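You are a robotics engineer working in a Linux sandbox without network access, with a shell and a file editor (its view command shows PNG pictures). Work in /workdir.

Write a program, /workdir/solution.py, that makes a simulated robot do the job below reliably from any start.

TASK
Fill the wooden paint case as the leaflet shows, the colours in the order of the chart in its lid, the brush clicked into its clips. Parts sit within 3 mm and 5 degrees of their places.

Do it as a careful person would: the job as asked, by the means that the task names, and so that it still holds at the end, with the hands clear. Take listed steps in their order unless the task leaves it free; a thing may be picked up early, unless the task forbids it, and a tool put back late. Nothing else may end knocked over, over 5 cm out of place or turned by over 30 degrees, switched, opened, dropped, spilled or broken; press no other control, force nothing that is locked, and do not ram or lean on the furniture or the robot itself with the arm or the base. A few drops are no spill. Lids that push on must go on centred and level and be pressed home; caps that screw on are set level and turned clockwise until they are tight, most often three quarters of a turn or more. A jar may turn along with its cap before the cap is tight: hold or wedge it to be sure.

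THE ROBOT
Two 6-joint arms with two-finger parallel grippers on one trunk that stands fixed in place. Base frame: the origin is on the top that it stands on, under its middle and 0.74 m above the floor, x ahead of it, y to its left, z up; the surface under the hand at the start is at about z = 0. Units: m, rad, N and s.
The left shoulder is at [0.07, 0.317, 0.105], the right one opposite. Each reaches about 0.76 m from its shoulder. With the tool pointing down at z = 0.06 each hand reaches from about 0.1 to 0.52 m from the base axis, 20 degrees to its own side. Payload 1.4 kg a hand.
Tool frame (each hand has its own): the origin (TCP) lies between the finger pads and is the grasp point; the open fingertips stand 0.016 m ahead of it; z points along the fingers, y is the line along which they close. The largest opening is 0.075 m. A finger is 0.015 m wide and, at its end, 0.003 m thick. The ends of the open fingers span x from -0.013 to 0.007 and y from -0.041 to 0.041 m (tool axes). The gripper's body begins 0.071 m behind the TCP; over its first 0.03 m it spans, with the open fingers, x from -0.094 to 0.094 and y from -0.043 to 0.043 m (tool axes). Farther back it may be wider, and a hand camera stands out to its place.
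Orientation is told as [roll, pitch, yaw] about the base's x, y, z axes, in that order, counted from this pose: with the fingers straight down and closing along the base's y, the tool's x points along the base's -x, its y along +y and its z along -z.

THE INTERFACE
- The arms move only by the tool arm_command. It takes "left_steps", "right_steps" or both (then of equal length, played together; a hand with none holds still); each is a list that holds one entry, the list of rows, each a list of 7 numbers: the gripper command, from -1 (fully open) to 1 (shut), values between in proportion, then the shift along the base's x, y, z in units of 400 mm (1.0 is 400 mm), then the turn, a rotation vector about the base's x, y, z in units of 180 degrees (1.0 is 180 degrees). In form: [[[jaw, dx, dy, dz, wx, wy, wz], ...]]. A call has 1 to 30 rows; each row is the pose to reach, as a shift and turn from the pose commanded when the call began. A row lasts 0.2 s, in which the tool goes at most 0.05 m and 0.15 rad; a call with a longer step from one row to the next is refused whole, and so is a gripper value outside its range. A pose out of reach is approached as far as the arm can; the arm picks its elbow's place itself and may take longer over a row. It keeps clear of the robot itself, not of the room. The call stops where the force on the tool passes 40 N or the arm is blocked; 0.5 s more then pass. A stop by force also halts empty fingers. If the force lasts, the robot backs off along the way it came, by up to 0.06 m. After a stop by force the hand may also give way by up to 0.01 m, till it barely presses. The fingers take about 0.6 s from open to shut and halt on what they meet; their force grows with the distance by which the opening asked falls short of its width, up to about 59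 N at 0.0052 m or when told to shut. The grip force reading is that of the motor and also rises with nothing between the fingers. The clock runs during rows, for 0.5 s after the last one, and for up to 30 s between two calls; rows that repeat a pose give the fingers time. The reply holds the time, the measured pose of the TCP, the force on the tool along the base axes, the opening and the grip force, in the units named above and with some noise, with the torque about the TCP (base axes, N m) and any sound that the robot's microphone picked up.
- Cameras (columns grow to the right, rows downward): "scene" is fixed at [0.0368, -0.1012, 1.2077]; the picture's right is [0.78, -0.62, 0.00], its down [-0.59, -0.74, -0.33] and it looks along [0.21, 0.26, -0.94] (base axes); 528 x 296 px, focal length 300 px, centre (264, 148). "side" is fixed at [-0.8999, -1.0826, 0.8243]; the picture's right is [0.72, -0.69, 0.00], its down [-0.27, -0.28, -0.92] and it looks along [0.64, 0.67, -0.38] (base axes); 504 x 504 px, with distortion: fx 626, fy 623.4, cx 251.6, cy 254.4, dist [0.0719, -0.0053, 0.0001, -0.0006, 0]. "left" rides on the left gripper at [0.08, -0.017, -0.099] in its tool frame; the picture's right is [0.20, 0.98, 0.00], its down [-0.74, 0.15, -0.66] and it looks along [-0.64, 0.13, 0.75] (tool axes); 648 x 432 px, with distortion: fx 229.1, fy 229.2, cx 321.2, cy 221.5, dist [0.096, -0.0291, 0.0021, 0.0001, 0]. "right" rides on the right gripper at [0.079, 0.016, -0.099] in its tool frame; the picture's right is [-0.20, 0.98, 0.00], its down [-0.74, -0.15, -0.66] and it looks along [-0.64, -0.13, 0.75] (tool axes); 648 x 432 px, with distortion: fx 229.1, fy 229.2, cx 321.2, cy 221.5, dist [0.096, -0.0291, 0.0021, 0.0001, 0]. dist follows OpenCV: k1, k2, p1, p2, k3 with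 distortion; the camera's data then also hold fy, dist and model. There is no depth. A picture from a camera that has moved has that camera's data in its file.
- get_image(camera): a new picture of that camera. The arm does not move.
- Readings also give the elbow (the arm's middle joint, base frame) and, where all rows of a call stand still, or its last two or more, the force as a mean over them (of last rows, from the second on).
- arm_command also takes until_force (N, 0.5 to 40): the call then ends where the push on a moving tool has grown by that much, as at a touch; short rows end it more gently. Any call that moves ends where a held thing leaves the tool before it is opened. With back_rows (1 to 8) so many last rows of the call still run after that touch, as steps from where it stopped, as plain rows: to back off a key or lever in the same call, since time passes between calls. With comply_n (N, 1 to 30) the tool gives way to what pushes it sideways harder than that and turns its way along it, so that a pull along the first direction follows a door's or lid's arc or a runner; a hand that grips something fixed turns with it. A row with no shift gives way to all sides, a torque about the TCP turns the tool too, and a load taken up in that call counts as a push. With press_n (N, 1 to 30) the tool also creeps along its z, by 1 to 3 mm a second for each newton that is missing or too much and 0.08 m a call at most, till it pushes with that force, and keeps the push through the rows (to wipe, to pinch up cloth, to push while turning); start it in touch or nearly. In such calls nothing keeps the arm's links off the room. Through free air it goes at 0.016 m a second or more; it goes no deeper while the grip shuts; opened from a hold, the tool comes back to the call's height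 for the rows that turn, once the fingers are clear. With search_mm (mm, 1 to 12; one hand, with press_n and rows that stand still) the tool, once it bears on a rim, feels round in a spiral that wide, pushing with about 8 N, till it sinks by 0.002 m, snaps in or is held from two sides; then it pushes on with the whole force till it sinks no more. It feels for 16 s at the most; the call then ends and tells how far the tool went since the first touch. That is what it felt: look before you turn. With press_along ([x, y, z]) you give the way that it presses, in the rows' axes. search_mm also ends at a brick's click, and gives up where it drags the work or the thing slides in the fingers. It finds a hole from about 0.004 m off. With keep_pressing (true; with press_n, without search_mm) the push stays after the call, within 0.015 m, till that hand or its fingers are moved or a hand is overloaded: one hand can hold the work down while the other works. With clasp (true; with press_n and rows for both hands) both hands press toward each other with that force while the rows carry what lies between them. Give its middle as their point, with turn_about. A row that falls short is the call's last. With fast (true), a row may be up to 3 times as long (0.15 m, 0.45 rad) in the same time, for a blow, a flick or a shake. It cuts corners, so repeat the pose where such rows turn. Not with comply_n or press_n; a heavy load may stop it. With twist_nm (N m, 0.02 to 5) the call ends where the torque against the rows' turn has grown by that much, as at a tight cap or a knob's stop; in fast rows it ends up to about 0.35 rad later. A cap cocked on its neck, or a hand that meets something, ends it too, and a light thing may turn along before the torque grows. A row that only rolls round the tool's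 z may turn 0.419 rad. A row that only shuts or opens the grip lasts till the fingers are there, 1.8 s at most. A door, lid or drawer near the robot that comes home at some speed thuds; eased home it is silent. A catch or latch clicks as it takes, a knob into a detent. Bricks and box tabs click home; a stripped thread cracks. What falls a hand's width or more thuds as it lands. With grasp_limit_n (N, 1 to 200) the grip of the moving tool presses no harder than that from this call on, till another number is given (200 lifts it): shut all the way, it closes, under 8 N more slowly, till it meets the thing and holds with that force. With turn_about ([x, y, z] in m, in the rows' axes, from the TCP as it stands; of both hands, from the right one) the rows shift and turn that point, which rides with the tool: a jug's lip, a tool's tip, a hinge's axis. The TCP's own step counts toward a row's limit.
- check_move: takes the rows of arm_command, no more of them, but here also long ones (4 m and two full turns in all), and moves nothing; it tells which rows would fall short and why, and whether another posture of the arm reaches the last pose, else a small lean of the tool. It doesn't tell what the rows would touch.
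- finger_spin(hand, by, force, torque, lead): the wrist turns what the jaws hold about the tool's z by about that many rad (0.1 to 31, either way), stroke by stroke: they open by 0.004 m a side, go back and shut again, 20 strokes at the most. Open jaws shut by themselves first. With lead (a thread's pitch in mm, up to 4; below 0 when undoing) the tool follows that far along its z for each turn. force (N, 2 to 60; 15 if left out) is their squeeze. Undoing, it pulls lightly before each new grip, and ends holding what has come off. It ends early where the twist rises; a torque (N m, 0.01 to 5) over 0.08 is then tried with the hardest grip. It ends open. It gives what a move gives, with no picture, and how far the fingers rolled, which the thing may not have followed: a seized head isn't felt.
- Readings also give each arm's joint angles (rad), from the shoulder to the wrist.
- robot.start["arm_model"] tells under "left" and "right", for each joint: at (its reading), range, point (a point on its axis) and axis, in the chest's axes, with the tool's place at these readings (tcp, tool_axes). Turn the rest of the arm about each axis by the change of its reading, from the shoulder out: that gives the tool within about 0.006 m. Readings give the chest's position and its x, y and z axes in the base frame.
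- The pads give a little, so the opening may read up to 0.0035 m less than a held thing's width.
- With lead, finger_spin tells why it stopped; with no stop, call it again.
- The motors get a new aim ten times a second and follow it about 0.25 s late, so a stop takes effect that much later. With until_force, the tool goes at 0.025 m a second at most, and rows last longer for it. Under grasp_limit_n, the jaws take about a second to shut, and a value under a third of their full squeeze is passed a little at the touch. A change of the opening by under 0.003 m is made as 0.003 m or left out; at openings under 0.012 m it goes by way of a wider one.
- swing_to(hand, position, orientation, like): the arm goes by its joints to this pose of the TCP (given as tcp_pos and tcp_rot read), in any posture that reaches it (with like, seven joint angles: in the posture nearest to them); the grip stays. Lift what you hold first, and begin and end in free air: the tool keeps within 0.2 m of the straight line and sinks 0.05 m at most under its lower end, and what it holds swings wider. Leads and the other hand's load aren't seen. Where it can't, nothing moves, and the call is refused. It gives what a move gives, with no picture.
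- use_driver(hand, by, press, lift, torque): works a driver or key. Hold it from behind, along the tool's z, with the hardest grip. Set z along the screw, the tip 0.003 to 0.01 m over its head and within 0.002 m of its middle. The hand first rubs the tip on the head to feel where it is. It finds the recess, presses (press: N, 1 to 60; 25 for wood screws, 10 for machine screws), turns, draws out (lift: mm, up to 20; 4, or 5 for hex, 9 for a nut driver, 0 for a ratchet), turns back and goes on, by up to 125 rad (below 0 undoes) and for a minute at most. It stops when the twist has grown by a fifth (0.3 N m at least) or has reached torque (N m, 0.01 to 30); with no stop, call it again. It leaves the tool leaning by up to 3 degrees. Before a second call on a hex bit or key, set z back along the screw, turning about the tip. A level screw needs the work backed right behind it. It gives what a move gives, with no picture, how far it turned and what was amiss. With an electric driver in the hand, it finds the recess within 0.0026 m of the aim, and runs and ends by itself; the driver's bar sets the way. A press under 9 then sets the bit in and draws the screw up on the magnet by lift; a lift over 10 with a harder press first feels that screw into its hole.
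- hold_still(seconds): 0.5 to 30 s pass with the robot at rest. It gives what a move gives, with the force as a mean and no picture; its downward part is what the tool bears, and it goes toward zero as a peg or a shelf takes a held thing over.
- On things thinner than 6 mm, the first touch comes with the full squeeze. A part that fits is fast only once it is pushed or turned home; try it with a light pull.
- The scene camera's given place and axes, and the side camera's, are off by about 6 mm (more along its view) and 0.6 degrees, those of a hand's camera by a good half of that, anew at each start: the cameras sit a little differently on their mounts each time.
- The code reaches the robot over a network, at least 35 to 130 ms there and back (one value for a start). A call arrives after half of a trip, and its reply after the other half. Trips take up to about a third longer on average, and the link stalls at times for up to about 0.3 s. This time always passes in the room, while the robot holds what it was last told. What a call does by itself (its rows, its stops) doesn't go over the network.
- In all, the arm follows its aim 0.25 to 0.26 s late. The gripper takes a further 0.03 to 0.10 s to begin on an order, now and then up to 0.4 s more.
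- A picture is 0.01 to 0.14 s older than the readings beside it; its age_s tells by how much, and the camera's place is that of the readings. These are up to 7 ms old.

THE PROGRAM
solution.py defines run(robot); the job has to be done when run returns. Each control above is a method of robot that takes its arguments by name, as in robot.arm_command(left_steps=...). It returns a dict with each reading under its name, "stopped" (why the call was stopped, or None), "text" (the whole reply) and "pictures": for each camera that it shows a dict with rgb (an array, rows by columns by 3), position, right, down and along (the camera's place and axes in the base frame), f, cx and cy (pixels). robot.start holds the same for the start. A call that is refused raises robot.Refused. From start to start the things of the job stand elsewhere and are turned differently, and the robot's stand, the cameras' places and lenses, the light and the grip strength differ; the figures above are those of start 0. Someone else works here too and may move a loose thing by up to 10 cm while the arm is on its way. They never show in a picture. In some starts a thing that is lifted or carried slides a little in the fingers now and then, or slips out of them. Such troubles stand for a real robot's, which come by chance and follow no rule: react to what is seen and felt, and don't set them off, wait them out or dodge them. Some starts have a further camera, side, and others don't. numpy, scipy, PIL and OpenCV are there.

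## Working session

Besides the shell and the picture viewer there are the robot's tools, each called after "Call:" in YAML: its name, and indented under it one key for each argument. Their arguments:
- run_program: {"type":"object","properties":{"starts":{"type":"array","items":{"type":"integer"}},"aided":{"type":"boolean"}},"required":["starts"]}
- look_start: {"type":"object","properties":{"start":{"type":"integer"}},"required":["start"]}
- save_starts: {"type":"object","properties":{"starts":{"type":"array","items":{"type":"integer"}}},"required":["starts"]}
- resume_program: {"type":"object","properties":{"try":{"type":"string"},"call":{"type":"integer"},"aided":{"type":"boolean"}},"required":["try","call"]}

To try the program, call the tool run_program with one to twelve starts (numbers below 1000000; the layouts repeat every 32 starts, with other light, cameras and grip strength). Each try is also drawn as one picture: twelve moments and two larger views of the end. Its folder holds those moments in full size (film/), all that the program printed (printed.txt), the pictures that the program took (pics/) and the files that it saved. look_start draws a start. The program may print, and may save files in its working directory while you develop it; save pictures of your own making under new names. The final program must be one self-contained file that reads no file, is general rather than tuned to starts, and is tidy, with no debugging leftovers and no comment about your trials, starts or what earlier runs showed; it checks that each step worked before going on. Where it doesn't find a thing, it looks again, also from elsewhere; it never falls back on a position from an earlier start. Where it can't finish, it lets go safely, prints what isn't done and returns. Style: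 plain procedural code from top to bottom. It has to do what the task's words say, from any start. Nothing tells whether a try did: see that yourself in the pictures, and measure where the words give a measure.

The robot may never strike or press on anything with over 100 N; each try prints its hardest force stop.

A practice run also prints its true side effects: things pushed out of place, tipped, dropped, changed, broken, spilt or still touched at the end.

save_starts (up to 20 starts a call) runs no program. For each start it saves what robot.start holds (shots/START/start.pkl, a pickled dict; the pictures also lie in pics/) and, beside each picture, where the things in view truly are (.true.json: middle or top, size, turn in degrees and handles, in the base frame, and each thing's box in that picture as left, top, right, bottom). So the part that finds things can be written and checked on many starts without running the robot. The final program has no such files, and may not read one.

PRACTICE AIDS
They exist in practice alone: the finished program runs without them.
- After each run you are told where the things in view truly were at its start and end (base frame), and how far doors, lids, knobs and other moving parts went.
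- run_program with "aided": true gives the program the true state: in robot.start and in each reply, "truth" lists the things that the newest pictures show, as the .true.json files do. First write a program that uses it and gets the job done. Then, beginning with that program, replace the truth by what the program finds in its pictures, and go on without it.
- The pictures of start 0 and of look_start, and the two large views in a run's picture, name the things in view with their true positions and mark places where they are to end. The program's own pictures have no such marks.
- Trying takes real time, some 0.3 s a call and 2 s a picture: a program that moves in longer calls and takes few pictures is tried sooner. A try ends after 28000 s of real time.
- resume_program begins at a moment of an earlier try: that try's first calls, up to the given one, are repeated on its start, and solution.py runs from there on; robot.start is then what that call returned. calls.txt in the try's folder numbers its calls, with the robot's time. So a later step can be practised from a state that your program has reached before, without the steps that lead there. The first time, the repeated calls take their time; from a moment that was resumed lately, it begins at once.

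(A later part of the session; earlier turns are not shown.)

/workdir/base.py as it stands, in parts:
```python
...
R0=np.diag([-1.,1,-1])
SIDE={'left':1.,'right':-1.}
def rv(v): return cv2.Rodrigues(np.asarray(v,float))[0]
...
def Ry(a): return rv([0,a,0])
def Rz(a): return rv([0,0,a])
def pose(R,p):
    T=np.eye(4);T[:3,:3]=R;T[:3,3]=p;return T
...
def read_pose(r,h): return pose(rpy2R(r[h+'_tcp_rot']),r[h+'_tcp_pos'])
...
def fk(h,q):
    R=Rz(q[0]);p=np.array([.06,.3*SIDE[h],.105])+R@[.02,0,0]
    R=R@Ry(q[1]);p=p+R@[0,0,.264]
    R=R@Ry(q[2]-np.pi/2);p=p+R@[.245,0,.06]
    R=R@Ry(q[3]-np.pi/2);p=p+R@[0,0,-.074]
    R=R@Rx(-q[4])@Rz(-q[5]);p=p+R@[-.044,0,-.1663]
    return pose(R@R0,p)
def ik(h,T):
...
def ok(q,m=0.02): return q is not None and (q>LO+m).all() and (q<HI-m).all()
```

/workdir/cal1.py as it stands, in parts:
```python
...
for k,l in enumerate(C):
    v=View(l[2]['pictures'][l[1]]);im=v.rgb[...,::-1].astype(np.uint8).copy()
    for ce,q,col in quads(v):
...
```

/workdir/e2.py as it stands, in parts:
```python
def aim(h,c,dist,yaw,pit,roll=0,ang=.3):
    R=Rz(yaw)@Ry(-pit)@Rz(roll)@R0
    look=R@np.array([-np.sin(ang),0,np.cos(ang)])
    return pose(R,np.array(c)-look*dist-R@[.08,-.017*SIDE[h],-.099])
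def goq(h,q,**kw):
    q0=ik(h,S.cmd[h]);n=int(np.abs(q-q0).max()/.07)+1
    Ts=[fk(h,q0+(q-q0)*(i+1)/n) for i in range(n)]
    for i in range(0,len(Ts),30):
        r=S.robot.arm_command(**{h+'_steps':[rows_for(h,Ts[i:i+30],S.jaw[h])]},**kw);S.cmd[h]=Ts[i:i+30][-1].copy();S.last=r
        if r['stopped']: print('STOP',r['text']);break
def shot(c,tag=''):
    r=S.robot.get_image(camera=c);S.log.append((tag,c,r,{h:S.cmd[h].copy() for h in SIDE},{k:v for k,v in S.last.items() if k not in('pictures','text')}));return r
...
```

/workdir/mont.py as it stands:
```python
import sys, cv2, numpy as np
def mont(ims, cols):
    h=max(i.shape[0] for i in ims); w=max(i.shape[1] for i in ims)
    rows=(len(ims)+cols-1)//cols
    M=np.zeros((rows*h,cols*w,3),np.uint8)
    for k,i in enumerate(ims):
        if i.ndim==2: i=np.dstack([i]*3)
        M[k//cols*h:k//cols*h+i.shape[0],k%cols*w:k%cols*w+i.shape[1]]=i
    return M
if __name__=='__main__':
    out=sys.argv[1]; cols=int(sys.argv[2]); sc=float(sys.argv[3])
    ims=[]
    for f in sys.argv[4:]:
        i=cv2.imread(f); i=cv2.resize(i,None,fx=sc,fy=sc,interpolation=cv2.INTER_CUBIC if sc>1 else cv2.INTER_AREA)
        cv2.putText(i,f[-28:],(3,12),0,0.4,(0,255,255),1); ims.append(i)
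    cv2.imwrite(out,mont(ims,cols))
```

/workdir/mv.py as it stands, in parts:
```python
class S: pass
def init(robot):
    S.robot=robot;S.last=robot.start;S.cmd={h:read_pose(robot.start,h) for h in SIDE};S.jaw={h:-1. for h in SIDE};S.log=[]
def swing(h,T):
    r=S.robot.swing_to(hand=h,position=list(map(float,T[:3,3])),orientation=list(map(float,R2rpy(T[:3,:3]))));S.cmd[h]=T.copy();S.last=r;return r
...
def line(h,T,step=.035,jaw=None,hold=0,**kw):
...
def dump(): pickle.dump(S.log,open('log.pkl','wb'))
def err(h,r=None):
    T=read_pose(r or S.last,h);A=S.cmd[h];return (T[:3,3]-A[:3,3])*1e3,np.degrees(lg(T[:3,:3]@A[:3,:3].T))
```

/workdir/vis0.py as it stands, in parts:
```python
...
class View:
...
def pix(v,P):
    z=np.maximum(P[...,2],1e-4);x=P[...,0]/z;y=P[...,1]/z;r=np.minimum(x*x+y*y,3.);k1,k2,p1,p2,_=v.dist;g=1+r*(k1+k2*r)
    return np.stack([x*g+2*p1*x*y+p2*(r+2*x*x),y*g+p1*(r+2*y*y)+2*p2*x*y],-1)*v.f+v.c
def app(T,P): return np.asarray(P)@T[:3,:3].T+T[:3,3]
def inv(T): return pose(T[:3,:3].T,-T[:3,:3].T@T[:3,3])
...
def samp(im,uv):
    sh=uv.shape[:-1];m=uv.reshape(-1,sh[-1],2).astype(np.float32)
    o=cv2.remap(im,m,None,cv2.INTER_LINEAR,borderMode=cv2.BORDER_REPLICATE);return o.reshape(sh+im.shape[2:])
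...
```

View /workdir/v/a.png

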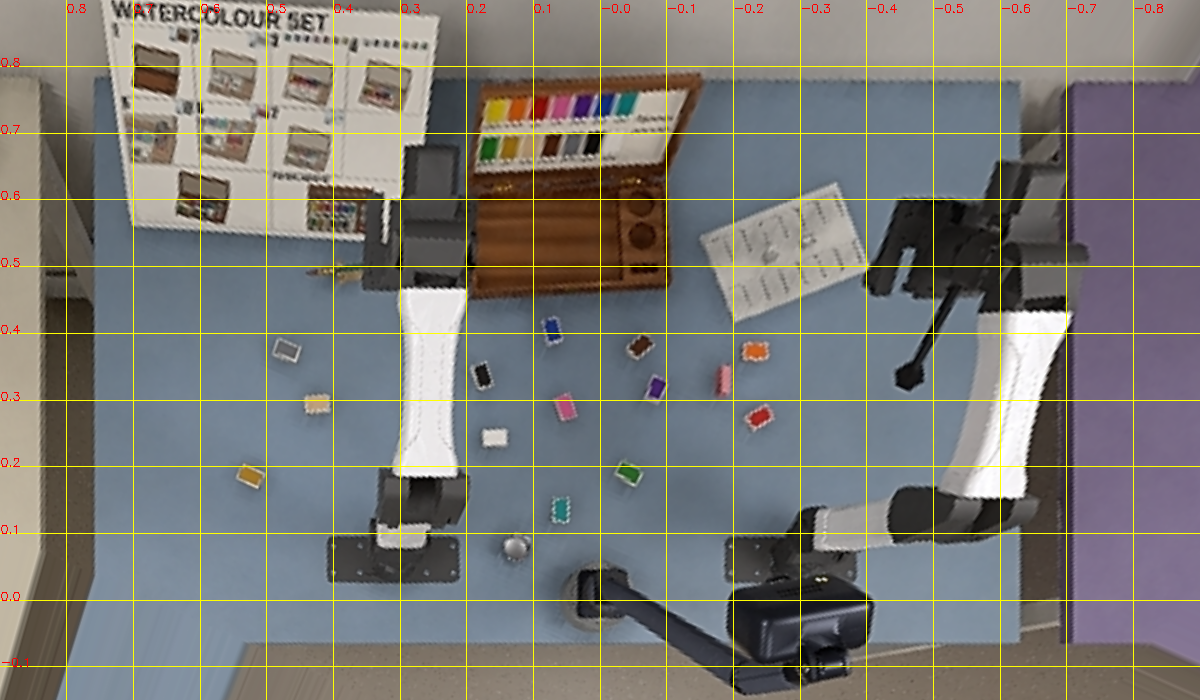

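View /workdir/v/b.png

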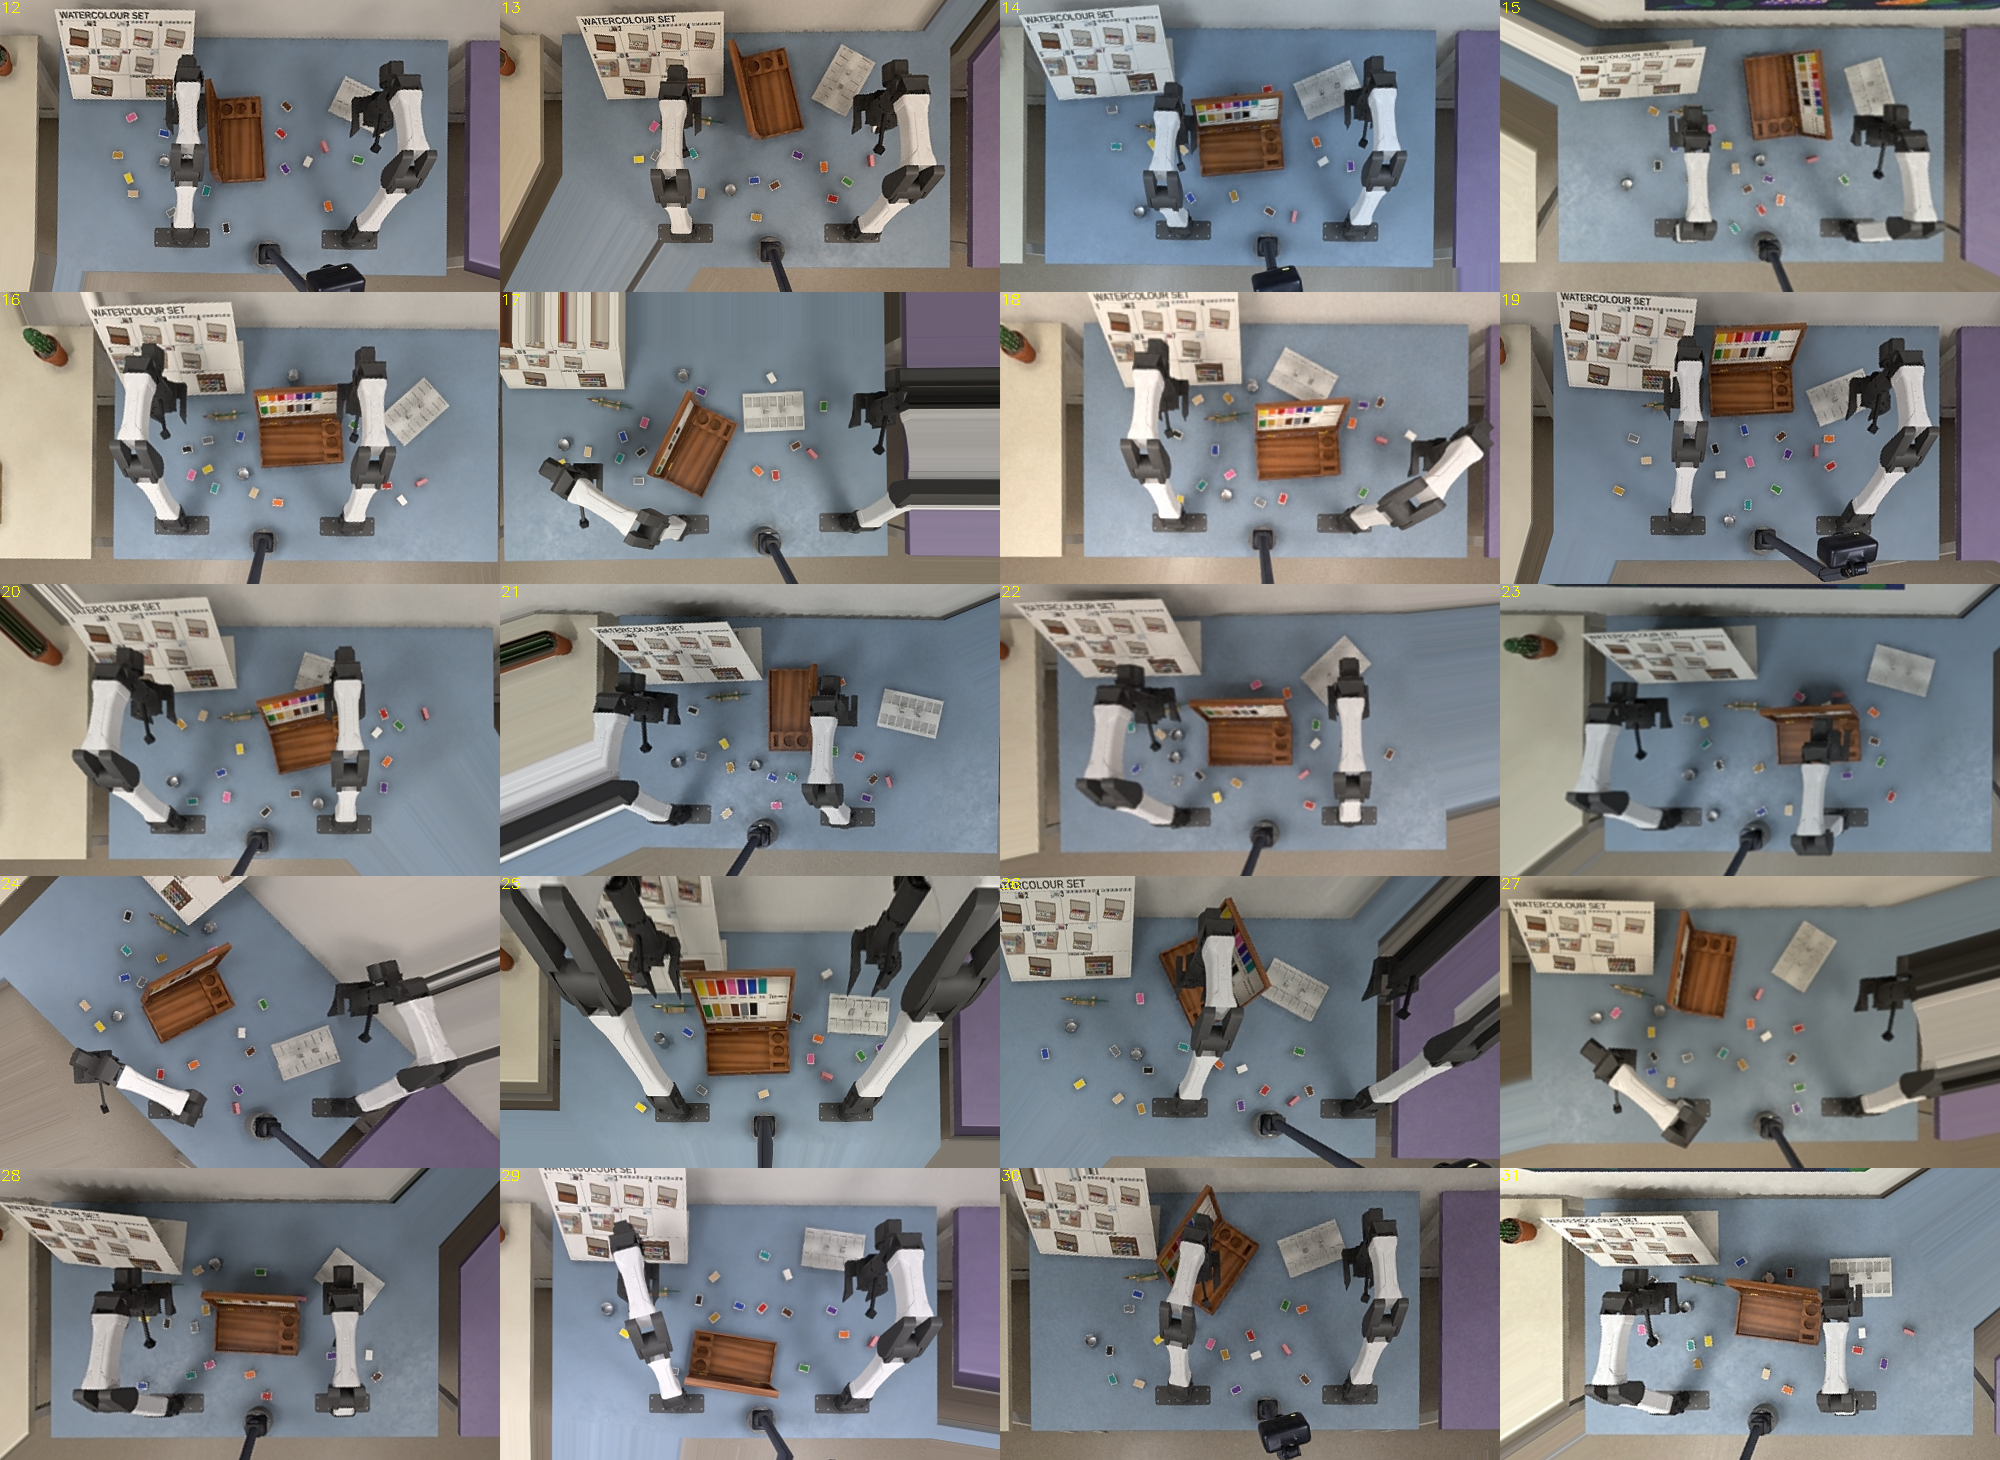

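```bash
cd /workdir
python3 - <<'E'
s=open('e2.py').read();s=s[:s.index('def run')]
s+='''
def views():
    out=[]
    def add(h,tag,c,dist,yaw,pit,roll=0,ang=.3):
        T=aim(h,c,dist,yaw,pit,roll,ang);q=ik(h,T)
        out.append((h,tag,T,ok(q)))
    I=[.52,-.289,.01]
    add('right','ins',I,.25,0,.35);add('right','ins',I,.2,0,.3,1.2);add('right','ins',I,.2,0,.3,-1.2);add('right','ins',I,.17,.38,.2);add('right','ins',I,.16,.38,.7)
    add('right','ins',I,.17,0,.95,0,.3);add('right','ins',I,.16,-.6,.3,-.6);add('right','ins',[.47,-.33,.01],.16,.2,.75)
    add('right','era',[.33,-.185,.02],.18,0,0);add('right','era',[.33,-.185,.02],.18,0,0,1.4);add('right','era',[.33,-.185,.02],.17,.4,.7)
    add('right','case',[.54,-.06,.02],.24,.3,.45);add('right','case',[.53,-.06,.02],.19,.3,.45);add('right','case',[.52,0,.02],.26,.5,.6);add('right','case',[.53,-.06,.02],.19,.9,.5,0);add('right','case',[.53,-.06,.02],.2,.3,.5,1.2)
    add('left','brush',[.485,.37,.02],.2,0,.2);add('left','brush',[.485,.37,.02],.17,0,.1);add('left','brush',[.485,.37,.02],.17,0,.75);add('left','brush',[.485,.37,.02],.19,0,.3,1.)
    add('left','case',[.52,.1,.02],.25,-.3,.5);add('left','case',[.52,.12,.02],.19,-.3,.4);add('left','case',[.55,.1,.08],.3,-.4,.95)
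    add('left','dip',[.37,.25,.02],.19,0,0);add('left','dip',[.37,.25,.02],.17,0,.7)
    return out
def run(robot):
    init(robot)
    home=np.array([0,-.1,1.3,1.4,0,0])
    for h in SIDE: swing(h,fk(h,home))
    for h,tag,T,good in views():
        if not good:continue
        goq(h,ik(h,T));S.last=robot.hold_still(seconds=.5);shot(h,tag)
        if h=='left' and S.cmd['right'][2,3]<.27: goq('right',home)
        line(h,pose(np.eye(3),[-.02,0,.02])@T)
        if tag=='case' and h=='right' and T[2,3]>1:pass
    goq('left',home)
    h='right';T=pose(R0,[.3,-.42,.08]);goq(h,ik(h,T))
    for j in(-1,-.5,0,.36,1,-1):line(h,T,jaw=j,hold=4);shot(h,'jaw');print(j,S.last['right_grip_width'])
    for ax in range(3):
      o=[]
      for d in [.4]*8+[-.4]*10:
        T=T.copy();T[ax,3]+=d/1e3;line(h,T);o.append(np.round((read_pose(S.last,h)[ax,3]-[.3,-.42,.08][ax])*1e3,1))
      print(ax,np.array(o))
    T=pose(R0,[.3,-.42,.03]);line(h,T,jaw=1,hold=3);print(err(h))
    T=pose(R0,[.3,-.42,-.01]);r=line(h,T,step=.004,until_force=3);print(r['stopped'])
    r=robot.arm_command(right_steps=[[[1,0,0,0,0,0,0]]*3]);print(r['right_tcp_pos'],r['right_contact_force'])
    r=robot.arm_command(right_steps=[[[1,0,0,.02/.4,0,0,0]]*3]);print(r['right_tcp_pos'],r['right_contact_force'])
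    r=robot.arm_command(right_steps=[[[1,0,0,-.02/.4,0,0,0]]*3]);print(r['right_tcp_pos'],r['right_contact_force'])
    for i in range(6):r=robot.arm_command(right_steps=[[[1,0,0,-.002/.4,0,0,0]]*3]);print(r['right_tcp_pos'],r['right_contact_force'])
    r=robot.arm_command(right_steps=[[[1,0,0,.04/.4,0,0,0]]*3]);print(r['right_tcp_pos'],r['right_contact_force'])
    dump()
'''
open('e3.py','w').write(s)
E
cat base.py mv.py e3.py > solution.py; python3 -c "
from solution import *
for v in views():print(v[0],v[1],v[2][:3,3],v[3])"
```

```text
right ins [ 0.4778 -0.306   0.1435] True
right ins [ 0.5152 -0.2757  0.1049] True
right ins [ 0.4849 -0.3146  0.0955] True
right ins [ 0.5417 -0.2986  0.0781] True
right ins [ 0.5173 -0.3084  0.0723] True
right ins [ 0.4857 -0.306   0.0711] True
right ins [ 0.5022 -0.3162  0.0666] True
right ins [ 0.4609 -0.3492  0.0717] True
right era [ 0.3568 -0.202   0.093 ] True
right era [ 0.3513 -0.1615  0.093 ] True
right era [ 0.32   -0.2077  0.0877] True
right case [ 0.4987 -0.0906  0.1413] True
right case [ 0.5213 -0.0805  0.1047] True
right case [ 0.4564 -0.0541  0.1451] True
right case [ 0.5317 -0.0852  0.1038] True
right case [ 0.5035 -0.0543  0.112 ] True
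left brush [0.4872 0.387  0.1144] True
left brush [0.5083 0.387  0.0861] True
left brush [0.4636 0.387  0.0867] True
left brush [0.4593 0.3993 0.0984] True
left case [0.4661 0.1345 0.1457] True
left case [0.5153 0.1392 0.1053] True
left case [0.4114 0.177  0.1821] True
left dip [0.3939 0.267  0.1025] True
left dip [0.3519 0.267  0.0877] True
```

Call:
run_program:
  starts: [19]
  aided: true

```text
start 19: the program ran to its end; ended at 211 s after 184 calls; force stops 0; side effects: none; picture: runs/006_start19/film.png
truly, at the start (base frame, m): wooden paint case middle [0.534, 0.04, 0.013], turned -87.0 degrees; white pan insert middle [0.52, -0.289, 0.016], turned -68.0 degrees; yellow paint pan middle [0.295, 0.265, 0.008], turned -92.0 degrees; orange paint pan middle [0.369, -0.241, 0.008], turned 0.0 degrees; red paint pan middle [0.27, -0.247, 0.008], turned -149.0 degrees; pink paint pan middle [0.285, 0.044, 0.008], turned -71.0 degrees; purple paint pan middle [0.313, -0.093, 0.008], turned -110.0 degrees; blue paint pan middle [0.399, 0.063, 0.008], turned 104.0 degrees; teal paint pan middle [0.131, 0.051, 0.008], turned 88.0 degrees; green paint pan middle [0.187, -0.052, 0.008], turned -33.0 degrees; gold paint pan middle [0.182, 0.513, 0.008], turned -27.0 degrees; beige paint pan middle [0.289, 0.415, 0.008], turned 5.0 degrees; brown paint pan middle [0.377, -0.069, 0.008], turned -140.0 degrees; grey paint pan middle [0.369, 0.46, 0.008], turned 162.0 degrees; black paint pan middle [0.331, 0.168, 0.008], turned -73.0 degrees; white paint pan middle [0.239, 0.15, 0.008], turned -178.0 degrees
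truly, at the end (base frame, m): wooden paint case middle [0.534, 0.04, 0.013], turned -87.0 degrees; white pan insert middle [0.52, -0.289, 0.016], turned -68.0 degrees; yellow paint pan middle [0.295, 0.265, 0.008], turned -92.0 degrees; orange paint pan middle [0.369, -0.241, 0.008], turned 0.0 degrees; red paint pan middle [0.27, -0.247, 0.008], turned -149.0 degrees; pink paint pan middle [0.285, 0.044, 0.008], turned -71.0 degrees; purple paint pan middle [0.313, -0.093, 0.008], turned -110.0 degrees; blue paint pan middle [0.399, 0.063, 0.008], turned 104.0 degrees; teal paint pan middle [0.131, 0.051, 0.008], turned 88.0 degrees; green paint pan middle [0.187, -0.052, 0.008], turned -33.0 degrees; gold paint pan middle [0.182, 0.513, 0.008], turned -27.0 degrees; beige paint pan middle [0.289, 0.415, 0.008], turned 5.0 degrees; brown paint pan middle [0.377, -0.069, 0.008], turned -140.0 degrees; grey paint pan middle [0.369, 0.46, 0.008], turned 162.0 degrees; black paint pan middle [0.331, 0.168, 0.008], turned -73.0 degrees; white paint pan middle [0.239, 0.15, 0.008], turned -178.0 degrees
-1 0.075
-0.5 0.056
0 0.038
0.36 0.0241
1 0.0
-1 0.0745
0 [ 0.7  0.7  0.7  1.1  1.1  1.1  2.3  2.3  2.5  2.5  2.2  1.9  1.9  1.7  1.7  0.1  0.1 -0.3]
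1 [0.1 1.2 0.7 0.8 1.1 1.8 1.8 1.8 2.1 2.1 1.8 1.8 1.8 1.  1.  1.  0.5 0.5]
2 [-0.7  0.   0.   0.   1.3  1.3  1.3  2.5  2.4  2.4  2.4  2.   1.5  1.5  1.3  1.3 -0.2 -0.2]
(array([ 0. , -0.4,  2. ]), array([-0.2296, -0.4008, -0.1154]))
STOP clock: 198.6
left_tcp_pos: [0.347, 0.2994, 0.2836]
left_tcp_rot: [0.007, -0.546, 0.001]
left_contact_force: [-0.1, -0.6, 0.3]
left_ft_torque: [0.01, -0.02, 0.01]
left_grip_width: 0.075
left_grip_force: 0.0
left_joint angles: [0.007, -0.103, 0.0, 1.304, 1.395, 1.581, 0.007]
left_elbow: [0.0532, 0.2999, 0.368]
right_tcp_pos: [0.2999, -0.4199, 0.0172]
right_tcp_rot: [-0.002, -0.002, -0.002]
right_contact_force: [-0.2, -0.1, -0.4]
right_ft_torque: [0.01, 0.02, 0.0]
right_grip_width: 0.0
right_grip_force: 38.9
right_joint angles: [-0.4, 0.222, 0.0, 2.018, 0.899, 1.571, -0.398]
right_elbow: [0.1321, -0.3301, 0.3629]
right joints allow a turn about the tool's z of: [2.618, -1.745]
chest position: [-0.0001, -0.0001, 0.1048]
chest axes: [[1.0, 0.0, 0.0], [0.0, 1.0, 0.0], [0.0, 0.0, 1.0]]
stopped in row 6 (right hand): the force on the tool changed by as much as was asked; the commanded pose now lies on the row's line, as far along as the tool got
stopped in row 6 (right hand): the force on the tool changed by as much as was asked; the commanded pose now lies on the row's line, as far along as the tool got
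[0.2997, -0.42, 0.0171] [0.4, -0.4, 0.6]
[0.2986, -0.4198, 0.0343] [1.4, 0.0, -0.7]
[0.3007, -0.4201, 0.018] [0.3, 0.7, -0.5]
[0.3006, -0.4206, 0.0164] [0.4, 0.9, 1.9]
[0.3006, -0.4206, 0.0163] [0.9, -0.3, 2.8]
[0.3006, -0.4206, 0.0163] [0.4, -0.3, 4.8]
[0.3006, -0.4206, 0.0162] [0.2, -0.3, 6.1]
[0.3006, -0.4206, 0.0161] [1.0, 0.4, 7.3]
[0.3005, -0.421, 0.0159] [0.5, 0.3, 9.8]
[0.2989, -0.4194, 0.0425] [0.0, -0.3, -0.2]
```

```bash
cd /workdir
python3 - <<'E'
s=open('cal2.py').read()
s=s.replace("    if w:\n","    pickle.dump(d,open(sys.argv[1]+'/par.pkl','wb'))\n    if w:\n")
open('cal2.py','w').write(s)
E
python3 cal2.py runs/005_start19 ocgdsb
cat > d19.py <<'E'
from vis0 import *
from mont import mont
D=pickle.load(open('runs/005_start19/par.pkl','rb'))
def grav(h,q):
    def U(q):
        R=Rz(q[0])@Ry(q[1]);p1=R@[0,0,.264];R=R@Ry(q[2]-np.pi/2);p2=p1+R@[.245,0,.06];T=fk(h,q)
        return 9.81*(1.3*p1[2]/2+.9*(p1[2]+p2[2])/2+.4*p2[2]+.9*app(T,[-.044,0,-.11])[2])
    return -np.array([(U(q+1e-5*e)-U(q))/1e-5 for e in np.eye(6)])
def load(f):
    out=[]
    for tag,h,r,cmd,last in pickle.load(open(f,'rb')):
        if h=='scene':continue
        v=View(r['pictures'][h]);i=list(SIDE).index(h);v.tag=tag;v.hand=h;v.tool={}
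        for k in SIDE:
            j=list(SIDE).index(k);Tr=read_pose(last,k);q=ik(k,Tr);G=grav(k,q);b=D['b'][j];R=rv([b[3],b[4],0]);o=np.array([.06,.3*SIDE[k],0])
            v.tool[k]=pose(R,o-R@o+b[:3])@fk(k,q+D['o'][j]+D['g'][j]*G+D['s'][j]*np.tanh(G/.05))
        E=inv(read_pose(last,h))@v.T;v.E0=E;v.E=pose(E[:3,:3]@rv(D['c'][i][3:]),E[:3,3]+D['c'][i][:3]);v.T=v.tool[h]@v.E;v.width=last[h+'_grip_width'];out.append(v)
    return out
def u8(a):return np.ascontiguousarray(a[...,::-1].clip(0,255).astype(np.uint8))
def big(v,x0,y0,x1,y1,k=3):return u8(cv2.resize(v.rgb[y0:y1,x0:x1],None,fx=k,fy=k,interpolation=cv2.INTER_CUBIC))
E
python3 - <<'E'
from d19 import *
V=load('runs/006_start19/log.pkl')
cv2.imwrite('v/a.png',mont([big(v,0,0,648,260,1.5) for v in V if v.tag=='ins'],2))
E
```

```text
ocgdsb med 0.305 p80 0.462 size [0.0246 0.0444 0.001 ] dP [0.0001 0.0003 0.0038]
```

View /workdir/v/a.png

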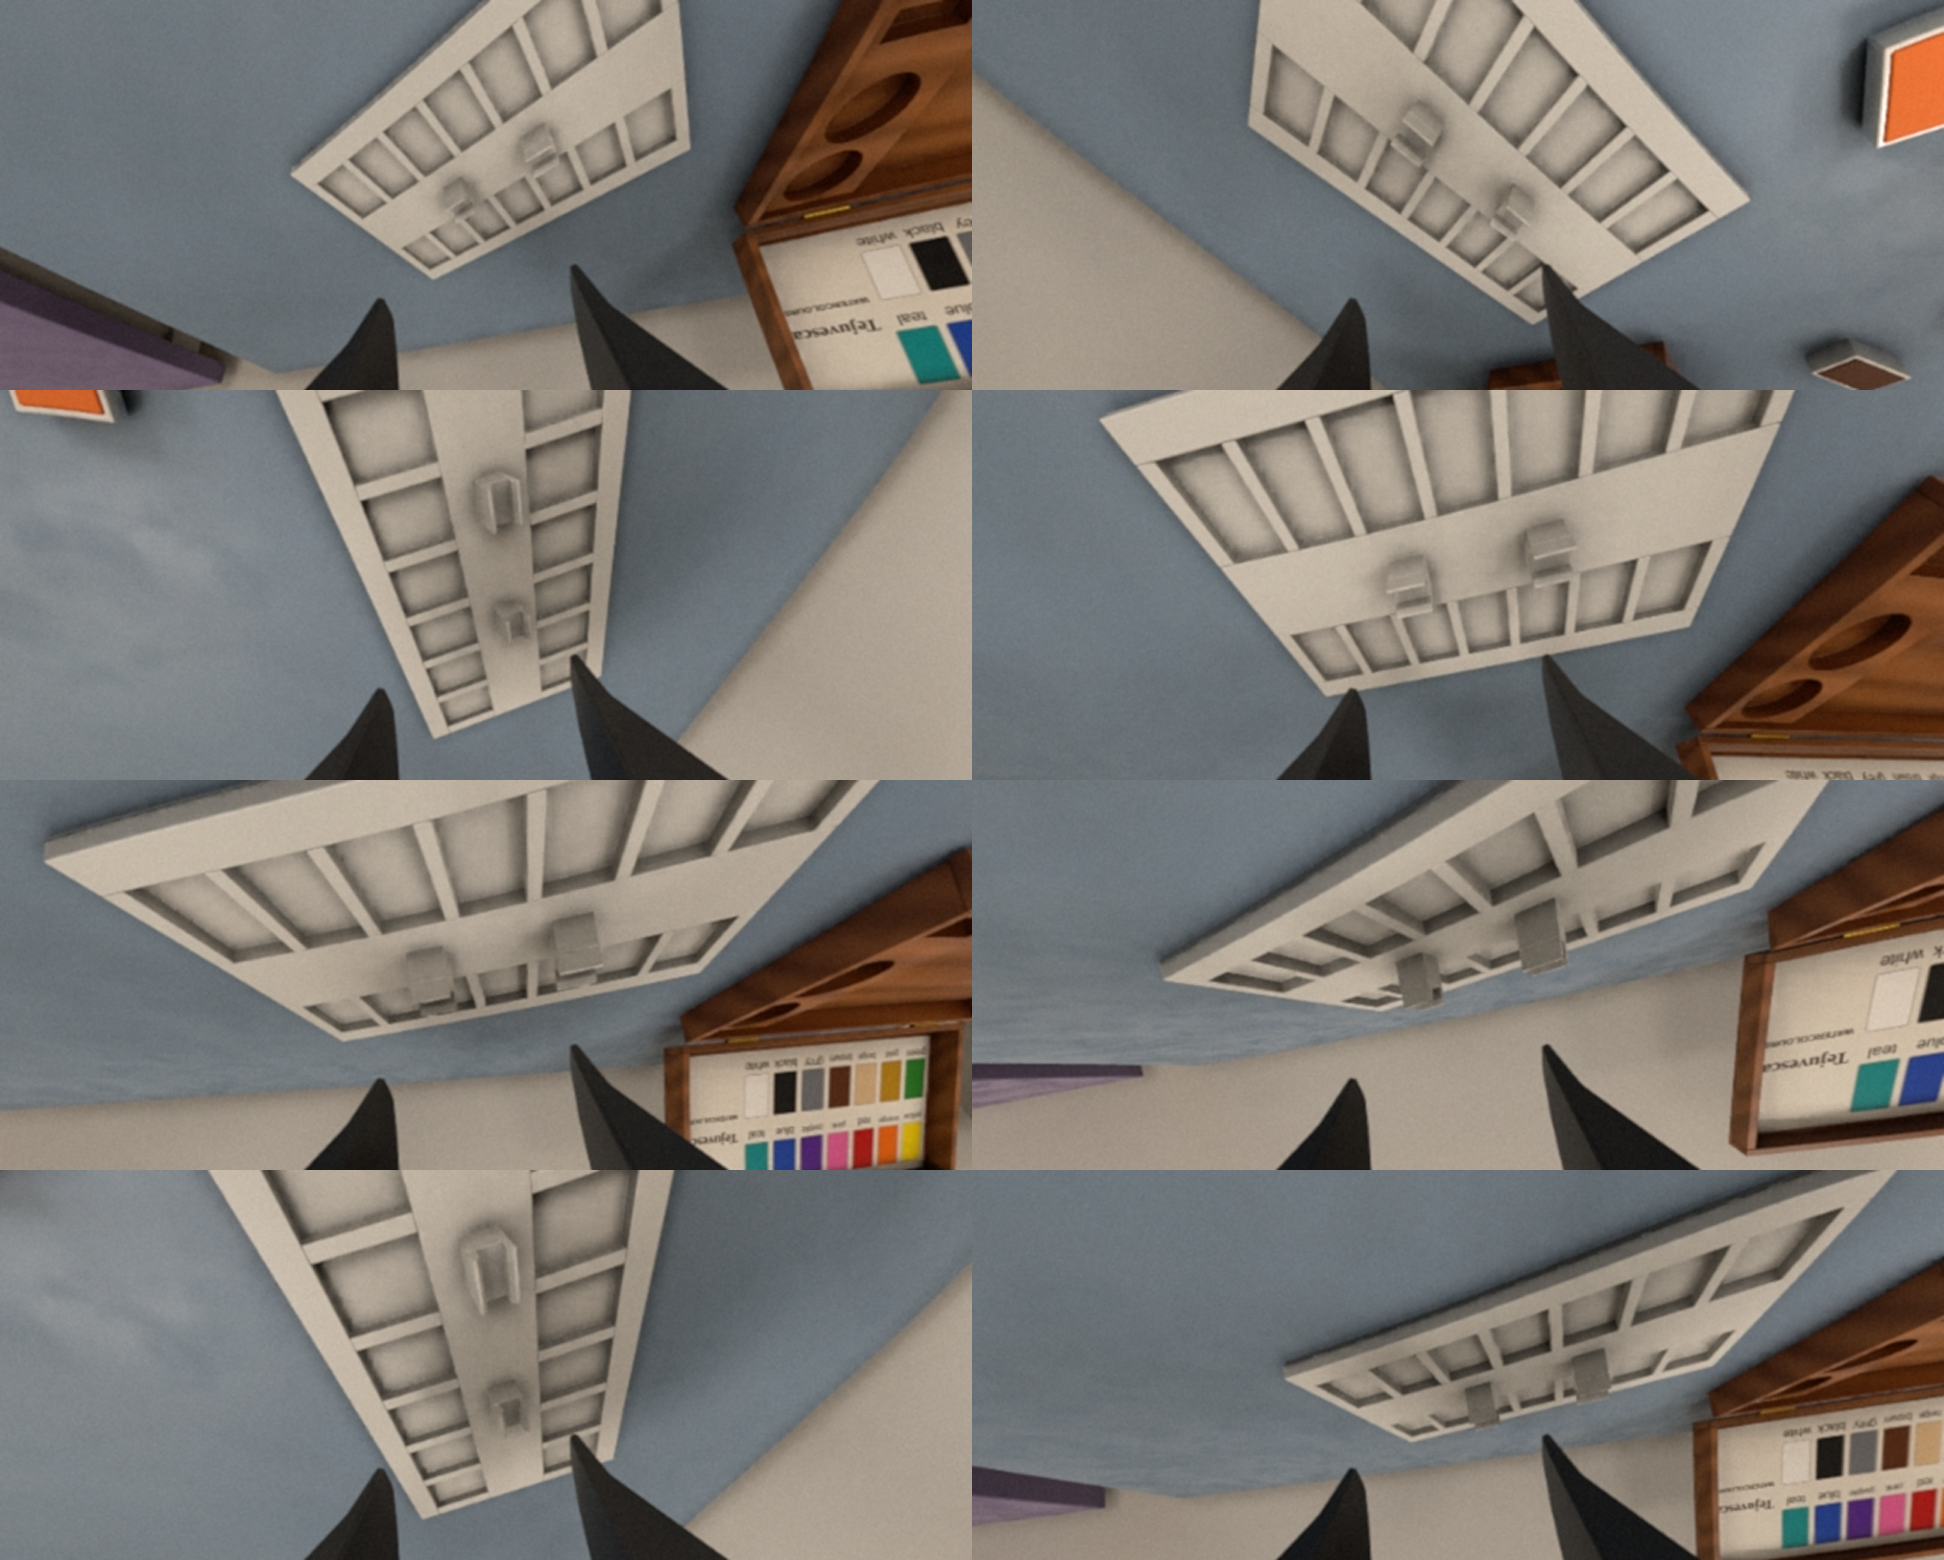

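```bash
cd /workdir; cat >> vis0.py <<'E'
def seg(a,b,out,sign=1,step=.003,trim=.0015):
    a,b=np.array(a,float),np.array(b,float);L=np.linalg.norm(b-a);d=(b-a)/L;n=max(2,int(L/step))
    P=a+np.linspace(trim,L-trim,n)[:,None]*d
    return np.c_[P,np.tile(np.r_[d,out,sign],(n,1))]
def rect(cx,cy,hx,hy,z,sign=1,**k):
    return np.vstack([seg([cx-hx,cy+s*hy,z],[cx+hx,cy+s*hy,z],[0,s,0],sign,**k) for s in(-1,1)]+[seg([cx+s*hx,cy-hy,z],[cx+s*hx,cy+hy,z],[s,0,0],sign,**k) for s in(-1,1)])
def ring(cx,cy,r,z,sign=1,n=32):
    a=np.arange(n)*2*np.pi/n;c,s=np.cos(a),np.sin(a);return np.c_[cx+r*c,cy+r*s,z+0*a,-s,c,0*a,c,s,0*a,sign+0*a]
def hits(v,T,M,reach):
    P=app(T,M[:,:3]);u=pix(v,P);t=pix(v,P+M[:,3:6]@T[:3,:3].T*1e-3)-u;n=t[:,::-1]*[1,-1];n/=np.linalg.norm(n,axis=1,keepdims=True)+1e-12
    n*=np.sign(((pix(v,P+M[:,6:9]@T[:3,:3].T*1e-3)-u)*n).sum(1,keepdims=True)+1e-12)
    s=np.arange(-reach-1.5,reach+1.51,.5);tt=n[:,::-1]*[1,-1]
    I=sum(samp(v.rgb,u[:,None]+s[None,:,None]*n[:,None]+k*tt[:,None]) for k in(-1,0,1))/3
    d=I[:,:-4]-I[:,4:];g=np.where(M[:,9:]==0,np.linalg.norm(d,axis=2)/1.7,d.mean(2)*M[:,9:]);s=s[2:-2]
    pk=(g[:,1:-1]>=g[:,:-2])&(g[:,1:-1]>g[:,2:]);k=(pk*np.minimum(g[:,1:-1],40)*np.exp(-.7*(s[1:-1]/reach)**2)).argmax(1)+1;i=np.arange(len(k))
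    a,b,c=g[i,k-1],g[i,k],g[i,k+1];off=s[k]+.25*(a-c)/np.minimum(a-2*b+c,-1e-6)
    good=pk[i,k-1]&(b>5)&(u>3).all(1)&(u<[v.w-4,v.h-4]).all(1)&(P[:,2]>.02)
    return good,u+off[:,None]*n,n,b
E
cat > meas.py <<'E'
from d19 import *
from scipy.optimize import least_squares
def measure(Vs,model,p0,sp,T0,reaches=(6,4,3,2,2),sv=.001,sT=(.01,.01,.1)):
    p0=np.array(p0,float);n=len(p0);x=np.zeros(n+3+6*len(Vs))
    sg=np.r_[sp,sT,np.tile([sv]*3+[sv*3]*3,len(Vs))]
    def poses(x):
        y=x*sg;T=T0@pose(Rz(y[n+2]),[y[n],y[n+1],0])
        return model(p0+y[:n]),T,[inv(v.T@pose(rv(e[3:]),e[:3]))@T for v,e in zip(Vs,y[n+3:].reshape(-1,6))]
    for r in reaches:
        M,T,Ts=poses(x);Hh=[hits(v,t,M,r) for v,t in zip(Vs,Ts)]
        def res(x):
            M,T,Ts=poses(x);return np.concatenate([((pix(v,app(t,M[g,:3]))-u[g])*nn[g]).sum(1) for v,t,(g,u,nn,b) in zip(Vs,Ts,Hh)])
        for it in range(2):
            e=res(x);J=np.array([(res(x+1e-4*d)-e)/1e-4 for d in np.eye(len(x))]).T;w=1/(1+(e/(r*.25))**2)**2/.5**2
            x-=np.linalg.solve(J.T@(J*w[:,None])+np.eye(len(x)),J.T@(w*e)+x)
    M,T,Ts=poses(x);print('med',np.median(np.abs(res(x))),len(e),'p',((p0+x[:n]*sg[:n])*1e3).round(2),'T',T[:3,3],np.degrees(np.arctan2(T[1,0],T[0,0])))
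    for v,t in zip(Vs,Ts):v.To=t
    return M,T
def draw(v,T,M,k=2,box=(0,0,648,260)):
    im=big(v,*box,k)
    P=app(T,M[:,:3])
    for u in (pix(v,P[P[:,2]>.01])-box[:2]+.5)*k-.5:
        if np.abs(u).max()<3000:cv2.circle(im,tuple(np.int32(u*16)),12,(0,255,0),-1,cv2.LINE_AA,4)
    return im
def plane(v,To,o,ax,ay,rx,ry,k=5,grid=10):
    x,y=np.meshgrid(np.arange(rx[0],rx[1],1/k),np.arange(ry[1],ry[0],-1/k));P=(np.array(o)+x[...,None]*np.array(ax)+y[...,None]*np.array(ay))/1e3
    im=u8(samp(v.rgb,pix(v,app(To,P))))
    for a in range(int(np.ceil(rx[0]/grid))*grid,rx[1],grid):
        for b in range(int(np.ceil(ry[0]/grid))*grid,ry[1],grid):cv2.circle(im,(int((a-rx[0])*k),int((ry[1]-b)*k)),1,(0,255,255),-1)
        cv2.putText(im,str(a),(int((a-rx[0])*k)-6,10),0,.33,(0,0,255))
    for b in range(int(np.ceil(ry[0]/grid))*grid,ry[1],grid):cv2.putText(im,str(b),(0,int((ry[1]-b)*k)+3),0,.33,(0,0,255))
    return im
E
python3 - <<'E'
from meas import *
V=load('runs/006_start19/log.pkl');I=[v for v in V if v.tag=='ins']
def ins(p):
    hx,hy,z,wx,wy,pitch,row=p
    return np.vstack([rect(0,0,hx,hy,z,1,step=.00517)]+[rect(k*pitch,s*row,wx,wy,z,-1,step=.0056) for k in range(-3,4) for s in(-1,1)])
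M,T=measure(I,ins,[.1095,.0695,.009,.0127,.0187,.03,.0375],[.002]*7,pose(Rz(np.radians(-68)),[.52,-.289,0]),sv=.0005)
ims=[draw(I[3],I[3].To,M,1.5),draw(I[5],I[5].To,M,1.5)]
a=[plane(I[5],I[5].To,[0,-7,0],[1,0,0],[0,0,1],(-50,50),(-5,40),7,5),plane(I[6],I[6].To,[-38,0,0],[0,1,0],[0,0,1],(-25,25),(-5,40),7,5),plane(I[6],I[6].To,[0,0,31],[1,0,0],[0,1,0],(-50,50),(-22,22),7,5)]
b=[plane(I[5],I[5].To,[0,-69.5,0],[1,0,0],[0,0,1],(-40,60),(-10,20),7,5),plane(I[5],I[5].To,[0,-18.8,0],[1,0,0],[0,0,1],(-100,0),(-10,20),7,5)]
cv2.imwrite('v/a.png',np.vstack([np.pad(x,((0,0),(0,2100-x.shape[1]),(0,0))) for x in(mont(ims,2),mont(a,3),mont(b,2))]))
E
```

```text
med 0.10888444052927214 2639 p [109.84  69.71  10.32  12.5   18.5   30.13  38.21] T [ 0.5199 -0.2892  0.    ] -68.34998312820308
```

View /workdir/v/a.png

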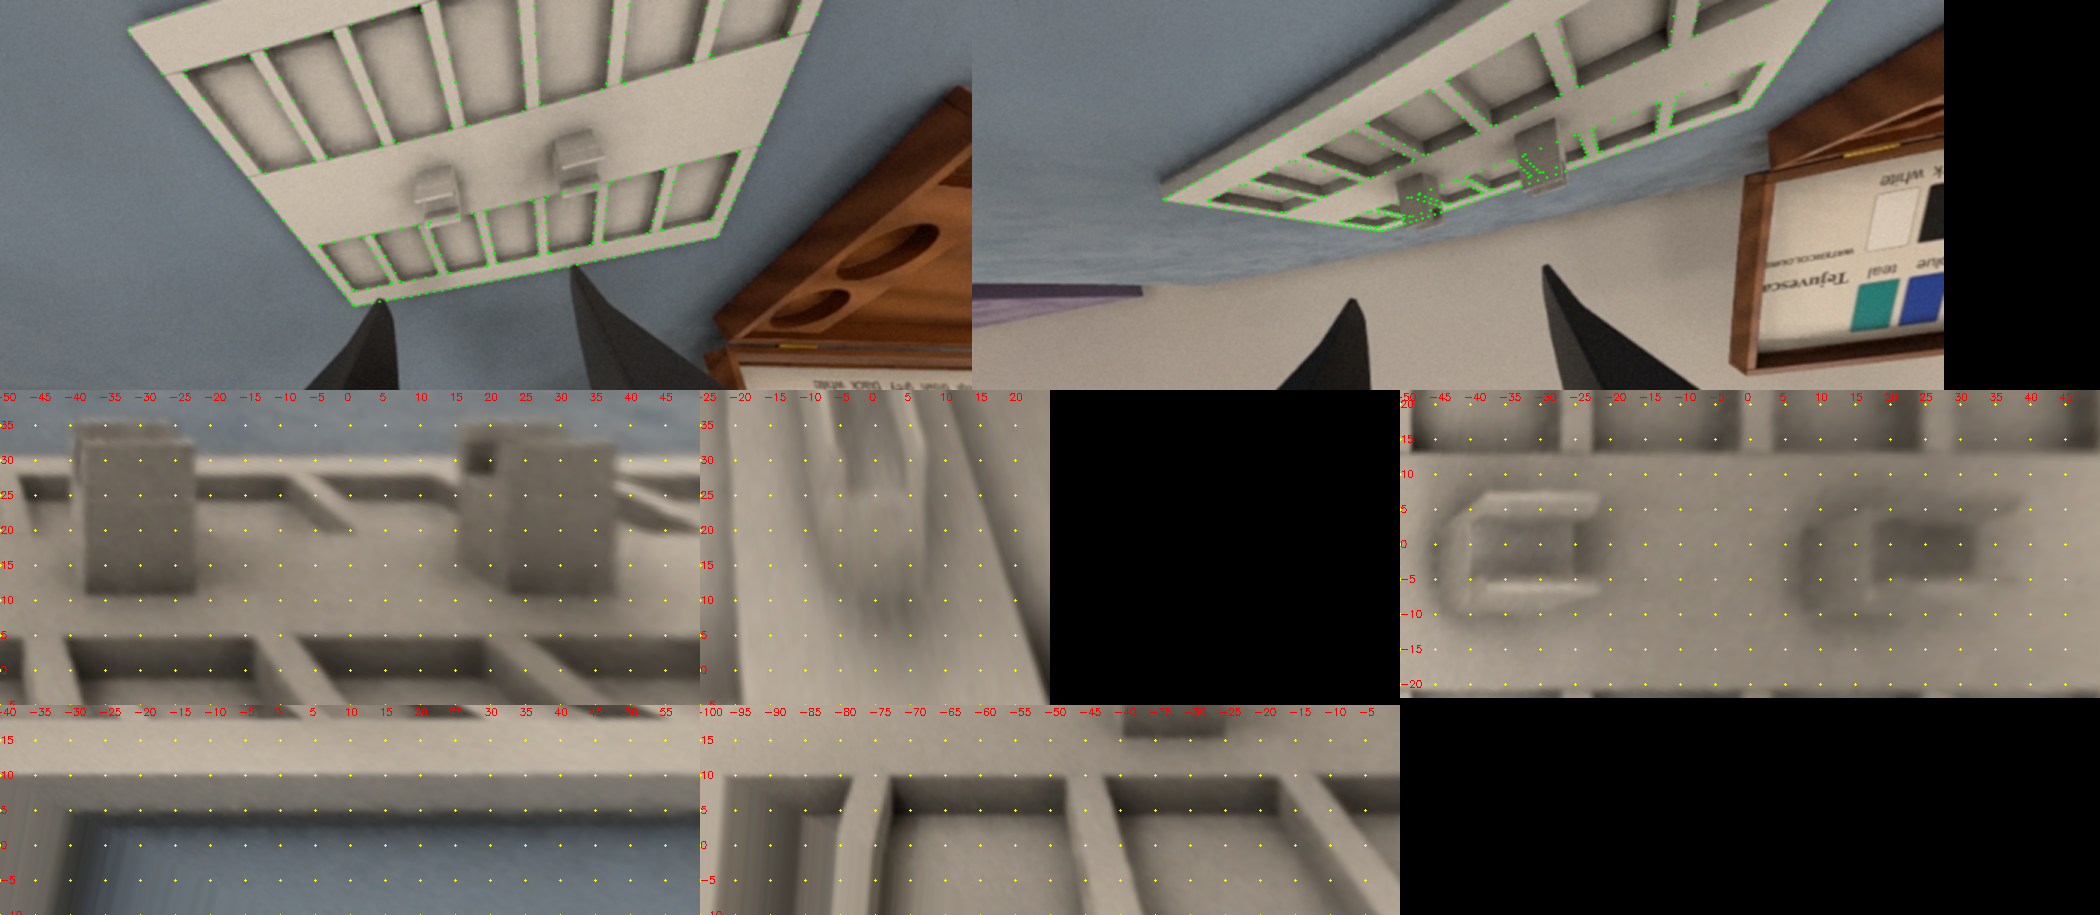

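```bash
cd /workdir
python3 - <<'E'
from meas import *
V=load('runs/006_start19/log.pkl')
cv2.imwrite('v/a.png',mont([big(v,0,0,648,260,1) for v in V if v.tag in('era','case','brush','dip')]+[big(V[-4],0,100,648,360,1)],3))
E
```

```text
(no output)
```

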